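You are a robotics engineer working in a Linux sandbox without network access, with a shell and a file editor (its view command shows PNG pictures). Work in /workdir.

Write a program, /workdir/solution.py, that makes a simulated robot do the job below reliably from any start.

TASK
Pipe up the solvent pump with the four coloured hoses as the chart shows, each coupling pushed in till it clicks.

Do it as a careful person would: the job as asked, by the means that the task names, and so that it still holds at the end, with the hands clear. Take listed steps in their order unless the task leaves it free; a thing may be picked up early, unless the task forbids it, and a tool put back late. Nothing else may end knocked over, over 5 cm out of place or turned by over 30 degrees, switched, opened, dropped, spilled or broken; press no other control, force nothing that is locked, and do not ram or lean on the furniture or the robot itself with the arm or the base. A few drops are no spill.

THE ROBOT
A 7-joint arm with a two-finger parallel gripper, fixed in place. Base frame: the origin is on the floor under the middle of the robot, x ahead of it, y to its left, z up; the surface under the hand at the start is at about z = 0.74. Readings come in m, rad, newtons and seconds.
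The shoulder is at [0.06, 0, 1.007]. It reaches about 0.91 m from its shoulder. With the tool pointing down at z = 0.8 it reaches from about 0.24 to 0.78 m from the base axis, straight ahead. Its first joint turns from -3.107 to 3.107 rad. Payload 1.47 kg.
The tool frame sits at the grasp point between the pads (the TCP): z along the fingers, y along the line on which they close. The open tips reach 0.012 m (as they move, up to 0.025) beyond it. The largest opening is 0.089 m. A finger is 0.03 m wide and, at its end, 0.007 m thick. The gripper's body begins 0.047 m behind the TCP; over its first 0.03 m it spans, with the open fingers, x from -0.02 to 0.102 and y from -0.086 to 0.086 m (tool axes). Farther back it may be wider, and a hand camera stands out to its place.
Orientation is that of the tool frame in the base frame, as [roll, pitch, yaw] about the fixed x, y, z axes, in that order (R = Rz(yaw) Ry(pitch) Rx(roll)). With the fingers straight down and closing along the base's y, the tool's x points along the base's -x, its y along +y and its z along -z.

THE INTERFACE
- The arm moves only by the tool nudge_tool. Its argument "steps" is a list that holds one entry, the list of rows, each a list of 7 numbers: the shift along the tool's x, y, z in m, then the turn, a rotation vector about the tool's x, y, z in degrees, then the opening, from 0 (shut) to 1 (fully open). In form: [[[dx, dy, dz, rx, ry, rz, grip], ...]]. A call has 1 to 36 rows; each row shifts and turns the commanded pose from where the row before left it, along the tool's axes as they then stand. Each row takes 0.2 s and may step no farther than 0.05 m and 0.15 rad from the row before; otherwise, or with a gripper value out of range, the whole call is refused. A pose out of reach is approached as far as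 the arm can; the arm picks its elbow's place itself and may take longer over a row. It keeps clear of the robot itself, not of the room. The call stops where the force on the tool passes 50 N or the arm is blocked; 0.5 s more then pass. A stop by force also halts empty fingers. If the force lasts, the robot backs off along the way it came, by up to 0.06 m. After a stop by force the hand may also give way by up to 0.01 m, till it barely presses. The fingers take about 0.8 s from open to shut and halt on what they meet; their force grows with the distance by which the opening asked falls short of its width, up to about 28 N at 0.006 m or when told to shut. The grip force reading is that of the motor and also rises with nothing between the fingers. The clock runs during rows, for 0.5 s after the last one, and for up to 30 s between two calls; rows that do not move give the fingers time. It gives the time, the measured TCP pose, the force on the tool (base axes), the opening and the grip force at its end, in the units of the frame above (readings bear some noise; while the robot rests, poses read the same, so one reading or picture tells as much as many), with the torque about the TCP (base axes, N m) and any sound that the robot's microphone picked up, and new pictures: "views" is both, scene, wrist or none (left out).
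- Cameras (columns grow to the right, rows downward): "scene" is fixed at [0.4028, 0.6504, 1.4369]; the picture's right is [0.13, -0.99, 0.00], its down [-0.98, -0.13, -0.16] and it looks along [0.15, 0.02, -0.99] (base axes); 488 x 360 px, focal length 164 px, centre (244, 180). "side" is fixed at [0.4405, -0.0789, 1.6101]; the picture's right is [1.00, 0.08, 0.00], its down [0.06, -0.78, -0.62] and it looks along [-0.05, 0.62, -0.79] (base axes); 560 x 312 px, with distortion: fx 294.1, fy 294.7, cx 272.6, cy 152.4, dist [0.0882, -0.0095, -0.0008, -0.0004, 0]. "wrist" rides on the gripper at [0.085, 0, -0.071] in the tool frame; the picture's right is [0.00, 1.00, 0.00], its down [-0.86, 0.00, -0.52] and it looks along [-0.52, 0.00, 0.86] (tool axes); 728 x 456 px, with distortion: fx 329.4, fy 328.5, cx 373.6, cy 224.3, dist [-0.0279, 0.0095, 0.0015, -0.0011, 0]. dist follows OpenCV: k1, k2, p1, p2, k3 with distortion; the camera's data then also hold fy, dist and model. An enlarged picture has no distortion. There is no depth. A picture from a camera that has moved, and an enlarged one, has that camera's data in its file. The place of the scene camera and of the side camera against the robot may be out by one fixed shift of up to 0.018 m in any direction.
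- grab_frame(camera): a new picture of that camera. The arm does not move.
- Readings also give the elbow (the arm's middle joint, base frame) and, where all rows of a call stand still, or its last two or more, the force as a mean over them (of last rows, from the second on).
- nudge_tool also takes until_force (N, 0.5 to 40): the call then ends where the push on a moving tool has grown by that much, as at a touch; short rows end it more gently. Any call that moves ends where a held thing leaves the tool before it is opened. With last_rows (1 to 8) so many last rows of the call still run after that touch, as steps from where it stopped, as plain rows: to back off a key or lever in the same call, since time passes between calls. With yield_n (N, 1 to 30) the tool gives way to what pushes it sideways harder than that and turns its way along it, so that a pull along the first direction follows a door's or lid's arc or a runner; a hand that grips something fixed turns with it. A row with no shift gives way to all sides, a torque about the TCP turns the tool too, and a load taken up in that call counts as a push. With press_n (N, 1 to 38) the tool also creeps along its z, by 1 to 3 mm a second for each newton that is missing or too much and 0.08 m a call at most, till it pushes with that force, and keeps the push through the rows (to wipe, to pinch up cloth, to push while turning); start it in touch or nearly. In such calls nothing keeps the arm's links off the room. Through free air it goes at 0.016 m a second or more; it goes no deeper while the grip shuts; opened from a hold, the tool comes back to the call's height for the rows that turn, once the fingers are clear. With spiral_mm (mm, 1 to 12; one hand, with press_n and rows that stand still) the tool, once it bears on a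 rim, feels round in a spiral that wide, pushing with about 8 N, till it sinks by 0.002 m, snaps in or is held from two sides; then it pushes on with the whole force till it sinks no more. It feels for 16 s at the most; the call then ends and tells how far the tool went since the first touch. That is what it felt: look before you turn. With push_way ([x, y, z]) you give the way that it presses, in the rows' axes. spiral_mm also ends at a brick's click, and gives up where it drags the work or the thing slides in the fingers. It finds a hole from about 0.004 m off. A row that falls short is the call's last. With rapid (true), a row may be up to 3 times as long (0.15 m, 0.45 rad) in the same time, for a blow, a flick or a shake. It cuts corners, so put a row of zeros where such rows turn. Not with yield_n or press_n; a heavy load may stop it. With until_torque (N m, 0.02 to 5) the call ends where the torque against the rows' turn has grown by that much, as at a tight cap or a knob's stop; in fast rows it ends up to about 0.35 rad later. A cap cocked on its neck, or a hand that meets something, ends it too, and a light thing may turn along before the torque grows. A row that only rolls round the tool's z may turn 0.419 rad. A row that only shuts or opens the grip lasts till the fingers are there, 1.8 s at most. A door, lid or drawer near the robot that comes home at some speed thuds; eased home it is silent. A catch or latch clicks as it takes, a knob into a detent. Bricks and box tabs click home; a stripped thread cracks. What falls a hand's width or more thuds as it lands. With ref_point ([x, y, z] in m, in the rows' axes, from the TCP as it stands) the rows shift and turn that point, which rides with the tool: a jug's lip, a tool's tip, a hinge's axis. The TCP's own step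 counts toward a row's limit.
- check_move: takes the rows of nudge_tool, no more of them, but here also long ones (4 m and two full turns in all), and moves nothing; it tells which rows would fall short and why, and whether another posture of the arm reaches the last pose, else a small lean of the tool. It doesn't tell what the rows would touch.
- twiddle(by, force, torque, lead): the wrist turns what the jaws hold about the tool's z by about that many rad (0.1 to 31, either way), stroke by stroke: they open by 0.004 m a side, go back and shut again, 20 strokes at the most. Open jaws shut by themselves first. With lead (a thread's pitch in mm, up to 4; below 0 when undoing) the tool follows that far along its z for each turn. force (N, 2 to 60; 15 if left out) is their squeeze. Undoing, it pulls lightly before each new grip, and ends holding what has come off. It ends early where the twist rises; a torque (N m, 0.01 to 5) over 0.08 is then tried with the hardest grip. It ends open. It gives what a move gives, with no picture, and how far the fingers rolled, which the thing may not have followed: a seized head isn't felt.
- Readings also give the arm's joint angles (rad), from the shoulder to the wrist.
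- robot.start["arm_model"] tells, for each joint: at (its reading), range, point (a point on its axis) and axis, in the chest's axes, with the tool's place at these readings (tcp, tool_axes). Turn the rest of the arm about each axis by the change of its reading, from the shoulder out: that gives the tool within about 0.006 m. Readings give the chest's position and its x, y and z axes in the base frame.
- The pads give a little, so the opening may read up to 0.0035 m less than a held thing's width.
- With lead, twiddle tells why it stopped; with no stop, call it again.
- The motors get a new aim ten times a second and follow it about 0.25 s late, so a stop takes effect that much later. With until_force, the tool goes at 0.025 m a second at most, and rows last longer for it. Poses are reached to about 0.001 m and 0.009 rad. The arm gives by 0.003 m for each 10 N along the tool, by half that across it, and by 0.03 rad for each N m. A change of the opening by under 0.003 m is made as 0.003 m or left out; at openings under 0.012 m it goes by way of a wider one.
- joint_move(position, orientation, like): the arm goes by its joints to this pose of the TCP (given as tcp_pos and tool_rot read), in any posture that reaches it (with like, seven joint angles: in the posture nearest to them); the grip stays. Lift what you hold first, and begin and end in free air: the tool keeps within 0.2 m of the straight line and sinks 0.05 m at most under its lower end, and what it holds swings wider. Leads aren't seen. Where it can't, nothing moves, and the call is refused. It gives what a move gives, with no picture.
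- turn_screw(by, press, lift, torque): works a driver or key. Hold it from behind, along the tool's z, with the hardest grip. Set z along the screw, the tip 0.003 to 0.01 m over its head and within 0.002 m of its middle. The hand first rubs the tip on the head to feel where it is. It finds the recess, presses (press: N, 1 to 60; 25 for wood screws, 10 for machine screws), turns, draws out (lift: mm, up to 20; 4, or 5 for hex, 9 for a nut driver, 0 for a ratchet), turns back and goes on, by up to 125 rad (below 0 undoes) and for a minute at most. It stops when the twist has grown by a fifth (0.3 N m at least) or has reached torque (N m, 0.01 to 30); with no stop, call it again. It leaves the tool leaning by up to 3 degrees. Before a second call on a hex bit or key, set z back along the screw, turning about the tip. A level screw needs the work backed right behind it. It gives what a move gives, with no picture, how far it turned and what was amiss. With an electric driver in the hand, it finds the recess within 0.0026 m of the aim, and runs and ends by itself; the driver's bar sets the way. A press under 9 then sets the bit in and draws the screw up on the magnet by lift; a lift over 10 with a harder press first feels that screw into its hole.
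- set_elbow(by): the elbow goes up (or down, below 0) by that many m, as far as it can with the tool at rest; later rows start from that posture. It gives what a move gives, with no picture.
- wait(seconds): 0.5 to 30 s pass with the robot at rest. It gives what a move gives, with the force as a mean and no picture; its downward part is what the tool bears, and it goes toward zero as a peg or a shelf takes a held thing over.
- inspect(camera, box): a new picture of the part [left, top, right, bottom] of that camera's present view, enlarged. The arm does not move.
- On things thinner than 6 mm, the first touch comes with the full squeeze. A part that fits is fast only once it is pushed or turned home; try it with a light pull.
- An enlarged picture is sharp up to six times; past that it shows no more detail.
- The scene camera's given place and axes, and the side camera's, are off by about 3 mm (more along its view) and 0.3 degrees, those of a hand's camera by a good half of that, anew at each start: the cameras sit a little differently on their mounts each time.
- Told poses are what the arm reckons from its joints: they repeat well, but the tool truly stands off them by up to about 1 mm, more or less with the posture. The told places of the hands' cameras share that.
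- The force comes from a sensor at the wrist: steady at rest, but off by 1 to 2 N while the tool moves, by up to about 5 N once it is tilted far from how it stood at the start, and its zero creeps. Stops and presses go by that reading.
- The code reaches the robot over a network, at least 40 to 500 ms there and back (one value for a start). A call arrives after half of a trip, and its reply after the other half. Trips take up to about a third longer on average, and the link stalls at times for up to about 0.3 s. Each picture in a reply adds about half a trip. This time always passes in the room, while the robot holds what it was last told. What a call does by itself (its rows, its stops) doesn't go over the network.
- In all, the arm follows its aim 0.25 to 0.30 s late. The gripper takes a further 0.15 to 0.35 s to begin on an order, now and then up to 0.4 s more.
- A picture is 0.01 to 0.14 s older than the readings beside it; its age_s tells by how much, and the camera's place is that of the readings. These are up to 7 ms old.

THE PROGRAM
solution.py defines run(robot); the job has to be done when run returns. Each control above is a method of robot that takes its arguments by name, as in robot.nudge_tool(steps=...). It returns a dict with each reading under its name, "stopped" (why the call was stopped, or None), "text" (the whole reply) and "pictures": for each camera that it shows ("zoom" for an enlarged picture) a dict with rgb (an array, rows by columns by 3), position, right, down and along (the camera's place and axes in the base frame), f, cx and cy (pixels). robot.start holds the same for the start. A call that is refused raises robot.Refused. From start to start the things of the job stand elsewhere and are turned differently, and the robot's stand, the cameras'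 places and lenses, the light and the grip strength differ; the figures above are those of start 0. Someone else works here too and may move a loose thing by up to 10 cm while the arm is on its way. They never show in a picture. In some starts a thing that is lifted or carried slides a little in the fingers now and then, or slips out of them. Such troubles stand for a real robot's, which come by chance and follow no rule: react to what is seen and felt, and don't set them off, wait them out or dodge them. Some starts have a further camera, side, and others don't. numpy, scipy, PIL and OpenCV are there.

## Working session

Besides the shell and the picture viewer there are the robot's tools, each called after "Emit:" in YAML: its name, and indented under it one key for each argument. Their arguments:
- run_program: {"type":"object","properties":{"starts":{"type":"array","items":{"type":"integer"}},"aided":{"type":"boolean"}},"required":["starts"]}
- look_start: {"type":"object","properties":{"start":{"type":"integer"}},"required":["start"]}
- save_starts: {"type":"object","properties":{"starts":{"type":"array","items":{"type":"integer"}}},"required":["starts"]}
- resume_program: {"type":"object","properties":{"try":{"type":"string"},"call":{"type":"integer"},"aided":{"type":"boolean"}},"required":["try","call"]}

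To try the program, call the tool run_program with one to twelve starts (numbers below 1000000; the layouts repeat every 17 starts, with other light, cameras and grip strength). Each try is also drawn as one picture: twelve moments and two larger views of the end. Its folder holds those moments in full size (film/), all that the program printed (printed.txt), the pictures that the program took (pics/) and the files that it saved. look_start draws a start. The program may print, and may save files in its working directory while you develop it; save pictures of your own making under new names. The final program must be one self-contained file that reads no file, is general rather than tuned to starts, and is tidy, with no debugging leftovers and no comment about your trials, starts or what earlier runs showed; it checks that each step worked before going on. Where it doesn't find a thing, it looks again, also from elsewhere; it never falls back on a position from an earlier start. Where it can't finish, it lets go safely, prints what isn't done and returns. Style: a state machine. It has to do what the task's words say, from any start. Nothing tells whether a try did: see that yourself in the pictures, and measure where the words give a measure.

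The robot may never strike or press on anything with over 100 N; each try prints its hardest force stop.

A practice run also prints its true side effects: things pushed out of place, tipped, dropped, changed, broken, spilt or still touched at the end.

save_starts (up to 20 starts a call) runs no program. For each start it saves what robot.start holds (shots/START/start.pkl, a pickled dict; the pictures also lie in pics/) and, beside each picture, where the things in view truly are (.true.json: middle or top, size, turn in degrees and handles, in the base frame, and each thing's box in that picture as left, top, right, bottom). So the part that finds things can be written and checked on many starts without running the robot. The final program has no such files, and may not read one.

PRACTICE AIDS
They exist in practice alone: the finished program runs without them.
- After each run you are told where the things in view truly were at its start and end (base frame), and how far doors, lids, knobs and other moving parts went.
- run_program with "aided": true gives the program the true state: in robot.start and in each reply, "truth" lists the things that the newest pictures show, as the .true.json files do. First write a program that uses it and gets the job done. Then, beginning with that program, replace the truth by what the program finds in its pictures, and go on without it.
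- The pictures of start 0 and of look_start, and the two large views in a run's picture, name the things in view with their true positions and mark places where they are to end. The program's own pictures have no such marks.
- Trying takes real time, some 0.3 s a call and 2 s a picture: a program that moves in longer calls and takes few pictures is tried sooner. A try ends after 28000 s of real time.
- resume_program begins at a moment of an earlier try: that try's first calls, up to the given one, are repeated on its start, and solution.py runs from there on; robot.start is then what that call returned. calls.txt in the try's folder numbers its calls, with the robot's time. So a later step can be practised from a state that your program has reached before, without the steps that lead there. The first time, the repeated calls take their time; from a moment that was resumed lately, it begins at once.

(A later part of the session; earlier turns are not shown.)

```bash
cd /workdir && cat parts/p4_job.py
```

```text
# ---------------------------------------------------------------------------- the job

MOST_ROUNDS = 36
SEAT_DEPTH = NIPPLE_END - SLEEVE_FRONT
SEARCH = 0.001 * np.array([(0, 0), (0, 0), (0, -2), (0, 2), (2, 0), (-2, 0)])
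# where the hand stands to survey the table: inward, left, height, heading and tilt
LOOKOUTS = [(-0.2, 0.25, 0.3, 0.0, 0.0), (-0.07, 0.12, 0.24, 0.0, -0.42), (-0.2, 0.0, 0.33, 0.0, 0.0),
            (-0.07, -0.12, 0.24, 0.0, -0.42), (-0.2, -0.25, 0.3, 0.0, 0.0)]
IN_FRONT = ((-0.31, -0.41, 0.0025), (0.04, 0.41, 0.07))
IN_FRONT_TALL = (IN_FRONT[0], (0.04, 0.41, 0.14))
BEHIND = ((0.0, -0.33, 0.07), (0.095, 0.33, 0.16))


class Job:
    """The state machine. Each state is a method that returns the next state, or None at the end."""

    def __init__(self, robot):
        self.robot, self.arm = robot, Arm(robot)
        self.first_view, self.first_pose = View(robot.start["pictures"]["wrist"]), (self.arm.position, self.arm.rot)
        self.offset, self.white = np.zeros(3), 1.0
        self.row = self.chart = self.lookouts = self.scene = None
        self.plugged, self.rounds = set(), 0
        self.failures, self.mishaps, self.options = Counter(), [], []
        # the step in hand: the hose, its coupling, the port, and how the hose is to be moved
        self.colour = self.target = self.port = self.plan = None
        self.held = self.socket = None
        self.attempts = 0

    def run(self):
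        state = self.find_ports
        while state is not None:
            try:
                state = state()
            except (self.robot.Refused, ValueError, IndexError) as error:
                print(f"Step {state.__name__} broke off: {error}")
                state = self.recover

    # ---- looking and getting about

    def look(self, box=None):
        if box is None:
            reply = self.robot.grab_frame(camera="wrist")
        else:
            reply = self.robot.inspect(camera="wrist", box=box)
        view = View(next(iter(reply["pictures"].values())), self.offset, self.white)
        for side in (1, -1):
            corners = finger_corners(self.arm.opening, side) * [1.05, 1.0, 1.0] + [0, side * 0.0005, 0]
            for first in range(0, len(corners) - 4, 4):
                view.hide(self.arm.position + corners[first:first + 8] @ self.arm.rot.T)
        return view

    def look_at(self, point, zoom):
        """An enlarged picture round that point."""
        position, rot = self.first_pose
        pixel = self.first_view.project([position + rot @ self.arm.rot.T @ (point - self.arm.position)])[0]
        size = np.array(self.first_view.grey.shape[::-1])
        corner = np.clip(pixel - size / zoom / 2, 0, size - size / zoom - 1)
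        return self.look(np.r_[corner, corner + size / zoom].astype(int).tolist())

    def pose(self, inward, left, height, heading=0.0, tilt=0.0):
        """A tool pose given in the row's axes."""
        return self.row.to_base([inward, left, height]), hand(self.row.heading + heading, tilt)

    def raised(self, position, rot):
        """The pose above that one, and back from the apparatus, where the hand may turn freely."""
        inward, left, _ = self.row.to_row(position)
        return self.row.to_base([min(inward, -0.13), left, TRAVEL_HEIGHT]), rot

    def travel(self, poses, opening):
        """Bring the empty hand to the first pose, in a posture that serves for all of them."""
        arm, chain = self.arm, self.arm.chain
        present = chain.margin(arm.joints, [(arm.position, arm.rot)] + poses)
        if present < 0.1:
            margin, joints = chain.best_posture([self.raised(*poses[0])] + poses)
            if margin > present + 0.02:
                arm.move(self.raised(arm.position, arm.rot))
                arm.change_posture(joints)
        return arm.move(poses[0], opening=opening, rest=1)

    def descend(self, position, rot, opening):
        """Come down to the pose by feel. Returns how far above it the hand has stopped."""
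        arm = self.arm
        arm.move((position + 0.035 * UP, rot), opening=opening, rest=2, until_force=8)
        if not arm.reply["stopped"]:
            aim = position + np.clip(position + 0.035 * UP - arm.position, -0.002, 0.002)
            arm.move((aim + 0.006 * UP, rot), step=0.005, until_force=5)
            if not arm.reply["stopped"]:
                arm.move((aim, rot), step=0.002, until_force=5)
        if arm.reply["stopped"]:
            arm.move((arm.position + 0.0005 * UP, rot))
        return arm.position[2] - position[2]

    # ---- getting to know the place

    def find_ports(self):
        arm, view = self.arm, self.first_view
        bearing, height = np.arctan2(arm.position[1], arm.position[0]), max(arm.position[2], 1.05)
        for swing in (0.0, 0.45, -0.45, 0.9, -0.9, None):
            self.row = match_row(find_rings(view))
            if self.row is not None:
                return self.calibrate
            if swing is not None:
                arm.move((0.33 * heading_vector(bearing + swing) + height * UP, hand(bearing + swing + 0.1)), rest=1)
                view = self.look()
        return self.finish

    def calibrate(self):
        """Correct the camera's place by the open fingers, then measure the row from near by."""
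        arm, views, offsets = self.arm, [], []
        for left in (0.12, -0.12):
            self.travel([self.pose(-0.16, left + 0.03 * self.failures["row"], 0.13)], FULL_OPENING)
            views.append(self.look())
            offsets.append(camera_offset(views[-1], arm.position, arm.rot, arm.opening))
        offsets = [offset for offset in offsets if offset is not None]
        offset = np.mean(offsets, axis=0) if offsets else np.zeros(3)
        for view in views:
            view.position = view.position + offset @ view.axes
        row, share = refine_row(self.row, views, range(8), [0.01, 0.01, 0.005, 0.03], (0.006, 0.004, 0.002, 0.001))
        if not offsets or share < 0.6:
            self.failures["row"] += 1
            return self.calibrate if self.failures["row"] < 3 else self.finish
        self.row, self.offset, self.white = row, offset, table_white(views[0], row)
        self.lookouts = [arm.chain.within_reach(*self.pose(*lookout)) for lookout in LOOKOUTS]
        return self.study_chart

    def study_chart(self):
        for inward, left, height, tilt in [(-0.05, 0.0, 0.3, 1.1), (-0.05, 0.05, 0.27, 1.2), (0.0, -0.05, 0.33, 1.0)]:
            self.travel([self.pose(inward, left, height, 0.0, tilt)], FULL_OPENING)
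            self.chart = read_chart(self.look(), self.row)
            if self.chart is not None:
                return self.survey
        return self.finish

    # ---- deciding

    def survey(self):
        """Map the hoses afresh, and check that what was plugged in still is."""
        self.rounds += 1
        views = []
        for pose in self.lookouts[::1 if self.row.to_row(self.arm.position)[1] > 0 else -1]:
            self.travel([pose], FULL_OPENING)
            views.append(self.look())
        earlier, self.scene = self.scene, Scene(self.row, views, *IN_FRONT)
        if np.sum(np.vstack(list(self.scene.hoses.values()))[:, 2] > self.row.table + 0.06) > 2:
            self.scene = Scene(self.row, views, *IN_FRONT_TALL)
        if any(len(trace) < 12 and (earlier is None or len(earlier.hoses[colour]) >= 12)
               for colour, trace in self.scene.hoses.items()):
            return self.survey
        popped = self.arm.sounds.pop("pop", 0)
        kept = {port for colour, ports in self.chart.items() for port in self.plugged.intersection(ports)
                if self.scene.shows(colour, port) > (0.75 if popped else 0.4) and self.scene.gap_at(port) < 0.0035}
        if popped and kept and kept == self.plugged:
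            kept.remove(max(kept, key=self.scene.gap_at))
        self.plugged = kept
        return self.choose

    def free_ports(self, colour):
        return [port for port in self.chart[colour] if port not in self.plugged]

    def seated(self, colour):
        """The couplings of that colour that are plugged in."""
        return [Coupling(colour, [*(self.row.port(port) - SLEEVE_FRONT * self.row.inward), self.row.heading, 0.0])
                for port in self.chart[colour] if port in self.plugged]

    def loose(self, colour):
        return [c for c in self.scene.couplings if c.colour == colour
                and all(np.linalg.norm(c.middle - other.middle) > 0.014 for other in self.seated(colour))]

    def other_end(self, coupling):
        others = self.seated(coupling.colour) + [c for c in self.loose(coupling.colour) if c is not coupling]
        return others[0] if others else None

    def troubles(self, point):
        """How often taking hold at this place came to nothing."""
        return sum(np.linalg.norm(point - place) < 0.012 for place in self.mishaps)

    def mishap(self, place, then):
        self.mishaps.append(place)
        self.failures[self.colour] += 0.5
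        return then

    def boldness(self, colour):
        """From 0 to 4: after each mishap with a hose, the hand pulls a little harder and makes do with less room."""
        return min(self.failures[colour], 4)

    def port_for(self, coupling):
        """The left end of a hose's bend goes to its left port, so that the hose doesn't cross itself."""
        free, other = self.free_ports(coupling.colour), self.other_end(coupling)
        bend = np.vstack([self.scene.hoses[coupling.colour], coupling.middle]).mean(axis=0)
        leftness = (coupling.middle - bend) @ coupling.side - (other is not None and (other.middle - bend) @ other.side)
        return free[0] if leftness > 0 else free[-1]

    def bend_side(self, colour, port):
        """1 if the hose is to bend to the left from that port, -1 if to the right."""
        return -1 if port == self.chart[colour][0] else 1

    def landing(self, colour, port):
        return plan_landing(self.scene, colour, port, self.bend_side(colour, port))

    def burial(self, colour):
        """How much deeper under plugged hoses the loose ones come to lie if this one is plugged in next."""
        cost = 0.0
        for other, trace in self.scene.hoses.items():
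            if other != colour and len(self.free_ports(other)) == 2 and len(trace):
                inward, left, _ = self.row.to_row(trace).T
                covers = {own: np.mean((inward > -0.15) & (np.abs(left - PORT_OFFSETS[ports].mean())
                                                           < np.ptp(PORT_OFFSETS[ports]) / 2 + 0.025))
                          for own, ports in self.chart.items()}
                depth = sum(cover for own, cover in covers.items() if len(self.free_ports(own)) < 2)
                cost += (depth + covers[colour]) ** 2 - depth ** 2
        return cost

    def choose(self):
        """Weigh the open steps. A half plugged hose comes first, then one that lies on top and buries no other."""
        unfinished = [colour for colour in self.chart if self.free_ports(colour)]
        if not unfinished or self.rounds > MOST_ROUNDS:
            return self.finish
        options = []
        for colour in unfinished:
            loose, free = self.loose(colour), self.free_ports(colour)
            cost = 3 * sum(self.scene.lies_under(colour, other) for other in unfinished if other != colour)
            cost += self.failures[colour] - 6 * (len(free) == 1)
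            for coupling in loose:
                port, room = self.port_for(coupling), sleeve_grasp(self.scene, coupling, coupling)[0]
                if self.row.port_of(coupling) in free:
                    options.append((cost - 10, self.shove, colour, coupling, self.row.port_of(coupling)))
                    continue
                if room > -0.001 * self.boldness(colour) and self.troubles(coupling.middle) < 2:
                    ease = min(room / 0.008, 1)
                    if len(free) == 2:
                        ease += self.landing(colour, port)[0] / 0.025 - min(2 * self.burial(colour), 4)
                    options.append((cost - ease, self.grasp, colour, coupling, port))
                if len(free) == 1:
                    options.append((cost + 1, self.prepare_pull, colour, coupling, None))
            if len(free) == 2:
                inward = self.row.to_row(self.scene.hoses[colour])[:, 0]
                strayed = len(inward) < 12 or inward.max() > -0.015
                needless = any(option[2] == colour for option in options)
                options.append((cost + (5 if needless else -2 if strayed else 1), self.prepare_fetch, colour, None, None))
            elif not loose:
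                options.append((cost + 1, self.prepare_pull, colour, None, None))
        self.options = sorted(options, key=lambda option: option[0])
        return self.next_option

    def next_option(self):
        if not self.options:
            self.failures["choice"] += 1
            self.mishaps = []
            return self.survey if self.failures["choice"] < 3 else self.finish
        _, state, self.colour, self.target, self.port = self.options.pop(0)
        return state

    # ---- plugging one coupling in

    def unwinding(self, heading):
        """The target's heading from the row's, counted so that turning it to 0 leaves a plain bend in the hose."""
        heading, other = wrap(heading - self.row.heading), self.seated(self.colour)[0]
        outward = -self.bend_side(self.colour, self.port)
        splay = wrap(outward * (other.heading - self.row.heading) + 0.7) - 0.7
        bend = wrap(np.pi / 2 - outward * heading + splay) + np.pi / 2
        if np.linalg.norm(self.target.middle - other.middle) < 0.26 * np.cos(bend / 2):
            bend += 2 * np.pi
        return outward * (splay + np.pi - bend)

    def carry_path(self, position, rot):
        """From the grasp up, over, and down in front of the port.

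        A hose with both ends loose is lifted till it hangs free, so that it comes to lie on top of the others.
        """
        inward, left, _ = self.row.to_row(position)
        start, end = np.array([min(inward, -0.06), left]), np.array([-0.06, PORT_OFFSETS[self.port]])
        if self.seated(self.colour):
            heading = self.unwinding(heading_of(rot))
            over = [self.pose(*(start + share * (end - start)), CARRY_HEIGHT, heading * (1 - share))
                    for share in np.linspace(0, 1, 4)]
        else:
            over = [self.pose(*start, CARRY_HEIGHT, heading_of(rot) - self.row.heading),
                    self.pose(max(start[0], -0.13), left, HANG_HEIGHT), *self.landing(self.colour, self.port)[1],
                    self.pose(*end, CARRY_HEIGHT)]
            over = [self.arm.chain.within_reach(*pose) for pose in over]
        return [(position + 0.02 * UP - 0.004 * self.row.inward, rot), *over,
                self.pose(-0.045, end[1], PORT_HEIGHT + HOLD[2])]

    def grasp(self):
        """Measure the coupling from two places near by, then take it by its sleeve."""
        arm, row, coupling = self.arm, self.row, self.target
        _, (position, rot), opening = sleeve_grasp(self.scene, coupling, coupling)
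        above = (position + 0.085 * UP, rot)
        aside = (position + 0.11 * UP - 0.06 * coupling.side * np.copysign(1, coupling.side @ row.inward), rot)
        self.travel([aside, above, (position, rot)] + self.carry_path(position, rot), opening)
        views = [self.look_at(coupling.middle, 3).only(self.colour)]
        arm.move(above, rest=1)
        views.append(self.look_at(coupling.middle, 3).only(self.colour))
        coupling, shares = coupling.refined(views, [0.004, 0.004, 0.003, 0.2, 0.1], (0.004, 0.002, 0.001))
        pitch = coupling.pitch * (abs(coupling.pitch) > 0.03)
        resting = row.table + RESTING_HEIGHT * np.cos(pitch) + SLEEVE_FRONT * abs(np.sin(pitch))
        if coupling.middle[2] < resting + 0.0018:
            coupling = Coupling(self.colour, [*coupling.middle[:2], resting, coupling.heading, pitch])
            coupling, _ = coupling.refined(views[1:], [0.002, 0.002, 1e-6, 0.03, 1e-6], (0.002, 0.001))
        room, (position, rot), opening = sleeve_grasp(self.scene, self.target, coupling)
        if min(shares) < 0.5 or room < -0.003 - 0.001 * self.boldness(self.colour):
            return self.mishap(self.target.middle, self.withdraw)
        self.descend(position, rot, opening)
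        if (coupling.middle - arm.position) @ arm.rot[:, 2] > TIP - 0.001:
            return self.mishap(self.target.middle, self.withdraw)
        arm.set_opening(0.0)
        if not 0.011 < arm.opening < 0.0165:
            return self.mishap(self.target.middle, self.let_go)
        self.held = ((coupling.middle - arm.position) @ arm.rot * [1, 0, 1], np.arcsin(-coupling.axis @ arm.rot[:, 2]))
        return self.carry

    def carry(self):
        arm, self.attempts = self.arm, 0
        path = self.carry_path(arm.position, arm.rot)
        if not arm.venture(path, 5 + self.boldness(self.colour)) or arm.opening < 0.009:
            return self.mishap(self.target.middle, self.let_go)
        return self.align if arm.move(path[-1], rest=2) else self.mishap(self.target.middle, self.put_down)

    def in_hand(self, middle, pitch):
        axis = self.arm.rot @ [-np.cos(pitch), 0, -np.sin(pitch)]
        return Coupling(self.colour, [*(self.arm.position + self.arm.rot @ middle),
                                      np.arctan2(axis[1], axis[0]), np.arcsin(axis[2])])

    def align(self):
        """From just in front of the port, measure it and how the coupling now sits in the fingers."""
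        arm, (middle, pitch) = self.arm, self.held
        near = [port for port in range(8) if abs(port - self.port) <= 1]
        row, _ = refine_row(self.row, [self.look()], near, [0.001, 0.002, 0.001, 0.001], (0.002, 0.001))
        self.socket = row.port(self.port)
        view = self.look_at(self.in_hand(middle, pitch).at(-0.003), 4).unhidden()
        fits = [self.in_hand(middle + [slide, 0, 0], pitch + tip).refined(
                    [view], [0.003, 0.0005, 0.002, 0.01, 0.1], (0.003, 0.0015, 0.0008), held=True)
                for slide, tip in [(0, 0), (0, 0.3), (0, -0.3), (0.005, 0), (-0.005, 0)]]
        coupling, (share,) = max(fits, key=lambda fit: fit[1][0] + 0.1 * (fit is fits[0]))
        self.held = ((coupling.middle - arm.position) @ arm.rot, np.arcsin(-coupling.axis @ arm.rot[:, 2]))
        if share < 0.5 or not -0.42 < self.held[1] < 0.24 or self.held[0][0] > 0.001:
            return self.mishap(self.target.middle, self.put_down)
        return self.push

    def press(self, mouth, rot, rise):
        """Push from the pose at the port's mouth, giving way sideways, till a snap or a stop. Returns the depth.

        The hand goes up by rise once the nipple has entered, which levels a coupling that sits askew.
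        """
        arm, inward = self.arm, self.row.inward
        arm.move((mouth - 0.003 * inward, rot), step=0.005, rest=2)
        zero, arm.sounds["snap"], risen = arm.force, 0, 0.0
        arm.move((arm.aim + (mouth - arm.position) + 0.002 * inward + 0.0005 * UP, arm.aim_rot),
                 step=0.0015, rest=2, loaded=True)
        for _ in range(25):
            depth, force = (arm.position - mouth) @ inward, arm.force - zero
            thrust = -force @ inward
            aside = force + thrust * inward
            if arm.sounds["snap"] or thrust > 32 or (thrust > 8 and depth < 0.002) or depth > SEAT_DEPTH + 0.008:
                break
            lift = np.clip(rise * (depth > 0.0018) - risen, -0.002, 0.002)
            risen += lift
            step = (0.0022 * inward + 0.0005 * UP) * (np.linalg.norm(aside) < 4) * (1 - 250 * abs(lift))
            arm.move((arm.aim + step + lift * UP + np.clip(0.0002 * aside, -0.001, 0.001),
                      turn(0.7 * turn_between(arm.rot, rot)) @ arm.aim_rot), rest=2, loaded=True)
        return (arm.position - mouth) @ inward

    def push(self):
        """Push the nipple in till it snaps, then try it with a light pull."""
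        arm, inward, (middle, pitch) = self.arm, self.row.inward, self.held
        tilt = np.clip(-pitch, -0.07, 0.25)
        rot = hand(self.row.heading, tilt)
        nipple = middle + NIPPLE_END * np.array([-np.cos(pitch), 0, -np.sin(pitch)])
        mouth = self.socket - rot @ nipple + self.row.axes[:, 1:] @ SEARCH[self.attempts]
        depth = self.press(mouth, rot, NIPPLE_END * np.sin(pitch + tilt))
        home, snapped = arm.position, arm.sounds["snap"]
        if snapped:
            arm.move((home - 0.003 * inward, arm.rot), step=0.003, rest=3, loaded=True)
            if (home - arm.position) @ inward < 0.0023:
                self.plugged.add(self.port)
        if snapped or depth > 0.005:
            arm.move((home, arm.rot), rest=1, loaded=True)
            return self.let_go if self.port in self.plugged else self.mishap(self.target.middle, self.let_go)
        arm.move((mouth - 0.016 * inward, hand(self.row.heading)), step=0.003, rest=2)
        self.attempts += 1
        return self.align if self.attempts < len(SEARCH) else self.mishap(self.target.middle, self.put_down)

    def shove(self):
        """Push a coupling that stands part way in its port home, by the back of its sleeve."""
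        arm, inward, rot = self.arm, self.row.inward, hand(self.row.heading)
        mouth = self.row.port(self.port) + HOLD[2] * UP - (NIPPLE_END - SLEEVE_REAR + FINGER_HALF_WIDTH) * inward
        self.travel([(mouth + 0.08 * UP, rot), (mouth, rot)], HOSE_OPENING)
        if self.descend(mouth - 0.003 * inward, rot, HOSE_OPENING) > 0.002:
            return self.mishap(self.target.middle, self.withdraw)
        arm.set_opening(2 * CONE_BASE_RADIUS + 0.001)
        depth = self.press(mouth, rot, 0.0)
        if arm.sounds["snap"] or abs(depth - SEAT_DEPTH) < 0.0015:
            self.plugged.add(self.port)
        arm.move((arm.position - 0.002 * inward, rot), rest=1, loaded=True)
        return self.let_go if self.port in self.plugged else self.mishap(self.target.middle, self.let_go)

    # ---- freeing a coupling by its hose

    def prepare_pull(self):
        """Plan for the loose end of a half plugged hose. If its coupling doesn't show, it lies where the hose ends."""
        trace, anchor = self.scene.hoses[self.colour], self.seated(self.colour)[0].at(CONE_END)
        if self.target is None:
            lengths = length_along(trace, anchor)
            if np.isfinite(lengths).sum() < 6:
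                return self.next_option
            last, before = trace[np.argsort(-np.where(np.isfinite(lengths), lengths, 0))[[0, 5]]]
            heading = np.arctan2(*(last - before)[1::-1])
            self.target = Coupling(self.colour, [*(last + 0.025 * heading_vector(heading)), heading, 0.0])
        (port,) = self.plugged.intersection(self.chart[self.colour])
        self.plan = plan_pull(self.scene, self.target, port, self.bend_side(self.colour, port), self.troubles)
        return self.take_hose if self.plan else self.next_option

    def prepare_fetch(self):
        """Plan for a loose hose whose couplings can't be taken where they lie."""
        if len(self.scene.hoses[self.colour]) < 12:
            return self.look_behind
        self.plan = plan_fetch(self.scene, self.scene, self.colour, self.troubles)
        return self.take_hose if self.plan else self.next_option

    def look_behind(self):
        """A hose that isn't in front of the ports may stand up behind their blocks. Look there from four sides."""
        rough = self.row.to_row(Scene(self.row, self.scene.views, *BEHIND).hoses[self.colour])
        left = np.median(rough[:, 1]) if len(rough) else 0.17 * (self.rounds % 3 - 1)
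        views = []
        for heading, tilt in [(0.6, 0.3), (0.0, 0.0), (0.0, 0.7), (-0.6, 0.3)]:
            middle, rot = self.pose(0.06, left, 0.11, heading, tilt)
            self.travel([self.arm.chain.within_reach(middle - rot @ [-0.055, 0.0, 0.16], rot)], FULL_OPENING)
            views.append(self.look())
        self.plan = plan_fetch(self.scene, Scene(self.row, views, *BEHIND), self.colour, self.troubles)
        return self.take_hose if self.plan else self.next_option

    def take_hose(self):
        arm, ((_, position, rot, opening), path) = self.arm, self.plan
        path[:] = [arm.chain.within_reach(*pose) for pose in path]
        self.travel([(position + 0.1 * UP, rot), (position, rot)] + path, opening)
        if self.descend(position - 0.001 * UP, rot, opening) > 0.006:
            return self.mishap(position, self.withdraw)
        arm.set_opening(0.0)
        thickest = 0.0165 if opening == SLEEVE_OPENING else 0.006
        return self.mishap(position, self.move_hose if 0.0008 < arm.opening < thickest else self.let_go)

    def move_hose(self):
        """Behind the blocks there is no plugged hose to spare, and a coupling may be wedged: pull harder there."""
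        path, behind = self.plan[1], self.row.to_row(self.arm.position)[0] > 0.05
        if self.arm.venture(path[:-1], 12 if behind else 5 + self.boldness(self.colour)):
            self.arm.move(path[-1], step=0.004, until_force=4)
        return self.let_go

    # ---- letting go

    def put_down(self):
        """Lay the coupling down a little way back from the ports."""
        self.arm.move((self.arm.position - 0.03 * self.row.inward, self.arm.rot), until_force=5)
        self.arm.move((at_height(self.row, self.arm.position, TIP + 0.003), self.arm.rot), step=0.004, until_force=4)
        return self.let_go

    def let_go(self):
        self.arm.set_opening(max(self.arm.opening + 0.011, 0.022), loaded=True)
        return self.withdraw

    def withdraw(self):
        """Rise clear. If a hose hangs on the fingers, give way to it, work the fingers and try again more firmly."""
        arm = self.arm
        arm.move((arm.aim + 0.06 * UP, arm.aim_rot), step=0.02, until_force=5)
        for opening, force in [(0.06, 5), (FULL_OPENING, 5), (0.025, 8), (FULL_OPENING, 14), (0.04, 22)]:
            position, rot = self.raised(arm.aim, arm.aim_rot)
            arm.move((arm.aim * [1, 1, 0] + position[2] * UP, rot), (position, rot), opening=opening, until_force=force)
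            if not arm.reply["stopped"]:
                return self.survey
            arm.move((arm.position + 0.02 * arm.force / (np.linalg.norm(arm.force) + 1.0), arm.rot), until_force=5)
        return self.finish

    def recover(self):
        """After a step that broke off, set down what is held and look again."""
        self.failures["step"] += 1
        if self.chart is None or self.failures["step"] > 6:
            return self.finish
        self.rounds += MOST_ROUNDS * (self.failures["step"] > 3)
        self.failures[self.colour] += 1
        return self.put_down if self.arm.grip == 0 else self.withdraw

    def finish(self):
        missing = [PORT_NAMES[port] for port in range(8) if port not in self.plugged]
        print("Not connected: " + ", ".join(missing) if missing else "All four hoses are connected.")


def run(robot):
    Job(robot).run()
```

```bash
cd /workdir && cat parts/p1_view.py parts/p2a_ports.py
```

```text
# ---------------------------------------------------------------------------- pictures

HUES = {"red": 1.0, "yellow": 48.0, "green": 139.0, "blue": -138.0}
FINGER_EDGES = [((0.015, 0.00785, 0.0096), (0.015, 0.00785, -0.0014), (0, -1, 0)),
                ((0.015, 0.004, 0.0116), (0.015, 0.0064, 0.0116), (0, 0, -1)),
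                ((0.011, 0.0, 0.0113), (-0.011, 0.0, 0.0113), (0, 0, -1)),
                ((-0.0142, 0.0, 0.0073), (-0.0142, 0.0, -0.0087), (1, 0, 0))]


class View:
    """A picture of the wrist camera. offset corrects the camera's place (in its own axes), white its colour cast."""

    def __init__(self, picture, offset=(0.0, 0.0, 0.0), white=1.0):
        self.rgb = (picture["rgb"] / white).astype(np.float32)
        self.grey = self.rgb.mean(axis=2)
        self.axes = np.array([picture["right"], picture["down"], picture["along"]], float)
        self.position = np.array(picture["position"], float) + np.asarray(offset) @ self.axes
        self.focal = np.array([picture["f"], picture.get("fy", picture["f"])], float)
        self.centre = np.array([picture["cx"], picture["cy"]], float)
        self.dist = np.array(picture.get("dist", np.zeros(5)), float)
        self.open = np.ones(self.grey.shape, np.uint8)
        self.masks = {}

    def depth(self, points):
        return (points - self.position) @ self.axes[2]

    def project(self, points):
        local = (points - self.position) @ self.axes.T
        x, y = (local[:, :2] / np.maximum(local[:, 2:], 0.005)).T
        k1, k2, p1, p2, k3 = self.dist
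        r2 = x * x + y * y
        radial = 1 + r2 * (k1 + r2 * (k2 + r2 * k3))
        return np.stack([x * radial + 2 * p1 * x * y + p2 * (r2 + 2 * x * x),
                         y * radial + 2 * p2 * x * y + p1 * (r2 + 2 * y * y)], axis=1) * self.focal + self.centre

    def rays(self, pixels):
        matrix = np.array([[self.focal[0], 0, self.centre[0]], [0, self.focal[1], self.centre[1]], [0, 0, 1]])
        flat = cv2.undistortPoints(np.array(pixels, float).reshape(-1, 1, 2), matrix, self.dist).reshape(-1, 2)
        return np.c_[flat, np.ones(len(flat))] @ self.axes

    def on_level(self, pixels, height):
        rays = self.rays(pixels)
        return self.position + rays * (height - self.position[2]) / rays[:, 2:]

    def hide(self, corners):
        """Mark what lies behind a convex body as not to be seen."""
        hull = cv2.convexHull(np.clip(self.project(corners), -2e4, 2e4).astype(np.int32))
        cv2.fillConvexPoly(self.open, hull, 0)

    def unhidden(self):
        view = copy(self)
        view.open = np.ones_like(self.open)
        return view

    def only(self, colour):
        """The same view with the hoses of the other colours marked as hiding what is behind them."""
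        view = copy(self)
        view.open = self.open * ~np.any([self.mask(other) for other in HUES if other != colour], axis=0)
        return view

    def tint(self, colour):
        """How much of that colour each pixel holds, in grey levels."""
        red, green, blue = self.rgb.transpose(2, 0, 1)
        a, b = red - (green + blue) / 2, (green - blue) * 0.866
        cos, sin = np.cos(np.radians(HUES[colour])), np.sin(np.radians(HUES[colour]))
        return np.maximum(a * cos + b * sin - 1.5 * np.abs(b * cos - a * sin), 0).astype(np.float32)

    def mask(self, colour):
        if colour not in self.masks:
            tint = cv2.GaussianBlur(self.tint(colour), (0, 0), 0.6)
            peak = cv2.dilate(tint, np.ones((5, 5), np.uint8))
            least = 0.14 * self.rgb.max(axis=2) + 0.06 * np.percentile(self.grey[::4, ::4], 90)
            self.masks[colour] = (tint > least) & (tint > 0.4 * peak)
        return self.masks[colour]


def sample(image, pixels, order=1):
    """The image's values at the pixels; 0 outside it."""
    return map_coordinates(image, [pixels[..., 1], pixels[..., 0]], order=order, cval=0)


def box_corners(low, high):
    return np.array(list(product(*zip(low, high))), float)


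def find_edges(view, image, points, tangents, outward, reach):
    """Search across an outline for where the image falls most: pixels, normals and how steep the fall is."""
    pixels = view.project(points)
    normals = (view.project(points + 1e-3 * tangents) - pixels)[:, ::-1] * [1, -1]
    normals /= np.linalg.norm(normals, axis=1, keepdims=True) + 1e-9
    normals *= np.sign(np.sum(normals * (view.project(points + 1e-3 * outward) - pixels), axis=1, keepdims=True))
    span = max(2.0, reach * view.focal[0] / np.median(view.depth(points)))
    steps = np.arange(-span - 2, span + 2.1, 0.5)
    lines = pixels[:, None] + steps[:, None] * normals[:, None]
    fall = -gaussian_filter1d(sample(image, lines), 2.0, axis=1, order=1, mode="nearest")
    best = np.argmax((fall * np.exp(-0.5 * (steps / span) ** 2))[:, 4:-4], axis=1) + 4
    before, peak, after = (fall[np.arange(len(best)), best + k] for k in (-1, 0, 1))
    shift = np.clip((after - before) / (2 * np.maximum(2 * peak - before - after, 1e-6)), -1, 1)
    found = pixels + (steps[best] + 0.5 * shift)[:, None] * normals
    seen = sample(view.open, np.stack([pixels, found - 2 * normals, found, found + 2 * normals]), 0).all(axis=0)
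    return found, normals, np.where(seen, np.maximum(peak, 0), np.nan)


def fit_outline(outline, guess, spread, looks, reaches):
    """Fit a shape to the edges in the looks (view, image), searching less far each round.

    outline(values, view) gives points, tangents, outward directions and which points show. spread tells how far
    each value may be off the guess. Returns the values and, for each look, the share of the outline that matched.
    """
    guess, spread = np.array(guess, float), np.array(spread, float)
    values = guess
    for reach in reaches:
        edges = []
        for view, image in looks:
            points, tangents, outward, shown = outline(values, view)
            pixels, normals, fall = find_edges(view, image, points, tangents, outward, reach)
            shown = shown & np.isfinite(fall)
            usual = np.percentile(fall[shown], 80) + 1.0 if shown.any() else 1.0
            edges.append((view, pixels, normals, np.where(shown, np.clip(4 * fall / usual - 0.4, 0, 1), 0), shown))

        def misses(trial):
            return [np.sum((view.project(outline(trial, view)[0]) - pixels) * normals, axis=1)
                    for view, pixels, normals, _, _ in edges]

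        def residuals(scaled):
            return np.concatenate([miss * edge[3] for miss, edge in zip(misses(guess + scaled * spread), edges)]
                                  + [2 * scaled])

        solution = least_squares(residuals, (values - guess) / spread, loss="cauchy" if reach == reaches[-1]
                                 else "soft_l1", f_scale=1.5, max_nfev=15)
        values = guess + solution.x * spread
    return values, [np.sum((np.abs(miss) < 1.5) & (edge[3] > 0.3)) / max(edge[4].sum(), 0.3 * len(miss))
                    for miss, edge in zip(misses(values), edges)]


def finger_outline(opening):
    """Straight edges of the fully open fingertips in tool axes: points, tangents and directions into the finger."""
    points, tangents, inward = [], [], []
    for side in (1, -1):
        for start, end, way in FINGER_EDGES:
            start, end, way = (np.array(item) * [1, side, 1] for item in (start, end, way))
            points += list(np.linspace(start, end, 10) + [0, side * opening / 2, 0])
            tangents += [(end - start) / np.linalg.norm(end - start)] * 10
            inward += [way] * 10
    return np.array(points), np.array(tangents), np.array(inward, float)


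def camera_offset(view, position, rot, opening):
    """How far the camera stands off its told place, from where the open fingertips show; None if they don't."""
    points, tangents, inward = (item @ rot.T for item in finger_outline(opening))
    view = view.unhidden()

    def outline(offset, _):
        return position + points - offset @ view.axes, tangents, inward, np.ones(len(points), bool)

    offset, (share,) = fit_outline(outline, np.zeros(3), [0.004] * 3, [(view, view.grey)], (0.004, 0.002, 0.001))
    return offset if share > 0.6 else None

# ---------------------------------------------------------------------------- the apparatus

PORT_NAMES = ["SOLVENT", "FILL", "DRAIN", "A IN", "A OUT", "B IN", "B OUT", "WASTE"]
PORT_OFFSETS = np.array([0.225, 0.138, 0.086, 0.015, -0.037, -0.093, -0.145, -0.225])
TABLE = 0.74
PORT_HEIGHT = 0.030
RING_RADIUS, HOLE_RADIUS = 0.012, 0.00425


class Row:
    """The row of ports. Its own axes: into the face, to the left along it, and up from the table."""

    def __init__(self, x, y, table, heading):
        self.values = np.array([x, y, table, heading], float)
        self.origin, self.table, self.heading = self.values[:3], table, heading
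        self.axes = turn(heading * UP)
        self.inward, self.left = self.axes[:, 0], self.axes[:, 1]

    def to_base(self, points):
        return self.origin + np.asarray(points) @ self.axes.T

    def to_row(self, points):
        return (points - self.origin) @ self.axes

    def port(self, index):
        return self.to_base([0.0, PORT_OFFSETS[index], PORT_HEIGHT])

    def port_of(self, coupling):
        """The port that this coupling sticks in, if any."""
        inward, left, height = self.to_row(coupling.middle)
        port = int(np.argmin(np.abs(PORT_OFFSETS - left)))
        if (inward > -0.024 and abs(PORT_OFFSETS[port] - left) < 0.006 and abs(height - PORT_HEIGHT) < 0.007
                and abs(wrap(coupling.heading - self.heading)) < 0.35):
            return port
        return None


def find_rings(view):
    """Where bright rings with a dark hole show, taken to stand at the height of the ports."""
    grey = cv2.resize(cv2.GaussianBlur(view.grey, (0, 0), 0.6), None, fx=2, fy=2, interpolation=cv2.INTER_CUBIC)
    groups = []
    for level in np.geomspace(30, 230, 22):
        contours, tree = cv2.findContours((grey > level).astype(np.uint8), cv2.RETR_CCOMP, cv2.CHAIN_APPROX_NONE)
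        for index, contour in enumerate(contours):
            if tree[0, index, 3] >= 0 or tree[0, index, 2] < 0 or not 30 < len(contour) < 900:
                continue
            hole = max((contours[k] for k in np.flatnonzero(tree[0, :, 3] == index)), key=cv2.contourArea)
            area, (middle, size, _) = cv2.contourArea(contour), cv2.fitEllipse(contour)
            pixel = np.array(middle) / 2 - 0.25
            if (not 0.93 < area / (np.pi * size[0] * size[1] / 4 + 1e-9) < 1.05
                    or not 0.015 < cv2.contourArea(hole) / area < 0.33
                    or np.linalg.norm(hole.mean(axis=(0, 1)) - middle) > 0.12 * max(size)
                    or view.rays(pixel)[0, 2] > -0.1):
                continue
            point = view.on_level(pixel, TABLE + PORT_HEIGHT)[0]
            if 0.66 < max(size) / 4 * view.depth(point) / view.focal[0] / RING_RADIUS < 1.5:
                group = next((g for g in groups if np.linalg.norm(g[0] - point) < 0.008), None)
                if group is None:
                    groups.append([point])
                else:
                    group.append(point)
    return np.array([np.median(group, axis=0) for group in groups]).reshape(-1, 3)


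def match_row(rings):
    """The row whose port spacing explains the rings clearly better than any other, or None."""
    tried = []
    for first, second in permutations(rings, 2):
        span = np.linalg.norm(first - second)
        left = (first - second) / span
        inward = np.cross(left, UP)
        if inward @ first < 0.2:
            continue
        for a, b in combinations(PORT_OFFSETS, 2):
            if abs(a - b - span) < 0.004 + 0.01 * span:
                middle = (first + second) / 2 - left * (a + b) / 2
                misses = np.linalg.norm(rings[:, None] - middle - np.outer(PORT_OFFSETS, left), axis=2).min(axis=0)
                tried.append((np.clip(1 - (misses / 0.006) ** 2, 0, 1).sum(), middle, np.arctan2(inward[1], inward[0])))
    score, middle, heading = max(tried, key=lambda item: item[0], default=(0, None, None))
    rival = max((item[0] for item in tried if np.linalg.norm(item[1] - middle) > 0.02), default=0)
    return Row(middle[0], middle[1], TABLE, heading) if score > max(4.2, rival + 0.8) else None


def refine_row(row, views, ports, spread, reaches):
    """Fit the row to the rims of these ports' rings. Returns it and the best share of the rims that matched."""
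    angles = np.linspace(0, 2 * np.pi, 20, endpoint=False)
    radial = np.tile(np.stack([0 * angles, np.cos(angles), np.sin(angles)], axis=1), (len(ports), 1))
    rims = RING_RADIUS * radial + np.repeat([[0, PORT_OFFSETS[port], PORT_HEIGHT] for port in ports], len(angles), 0)

    def outline(values, _):
        trial = Row(*values)
        outward = radial @ trial.axes.T
        return trial.to_base(rims), np.cross(trial.inward, outward), outward, np.ones(len(rims), bool)

    values, shares = fit_outline(outline, row.values, spread, [(view, view.grey) for view in views], reaches)
    return Row(*values), max(shares)


def table_white(view, row):
    """The camera's colour cast, from the bare table in front of the ports."""
    pixels = view.project(row.to_base(np.mgrid[-0.2:-0.03:0.005, -0.22:0.22:0.005, 0:1].reshape(3, -1).T))
    pixels = pixels[sample(view.open, pixels, 0) > 0]
    colours = np.array([sample(view.rgb[..., k], pixels) for k in range(3)]).T + 1.0
    return np.median(colours / colours.mean(axis=1, keepdims=True), axis=0) if len(pixels) else 1.0


def read_chart(view, row):
    """Which two ports each colour joins. The chart's eight lines end in the order of the ports."""
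    across, heights = np.arange(0.34, -0.34, -0.001), np.arange(0.17, 0.42, 0.001)
    wall = np.array(list(product([0.2], heights, across)))[:, [0, 2, 1]]
    pixels = view.project(row.to_base(wall)).reshape(len(heights), len(across), 2)
    masks = {colour: sample((view.mask(colour) * view.open).astype(np.float32), pixels) > 0.5 for colour in HUES}
    votes = Counter()
    for level in range(len(heights)):
        runs = []
        for colour, mask in masks.items():
            ends = np.flatnonzero(np.diff(np.r_[0, mask[level], 0])).reshape(-1, 2)
            runs += [(first, colour) for first, last in ends if 2 <= last - first <= 20]
        order = tuple(colour for _, colour in sorted(runs))
        if sorted(order) == sorted(2 * list(HUES)):
            votes[order] += 1
    order, count = (votes.most_common(1) or [(None, 0)])[0]
    if count < 6 or count < 0.7 * sum(votes.values()):
        return None
    return {colour: [port for port in range(8) if order[port] == colour] for colour in HUES}
```

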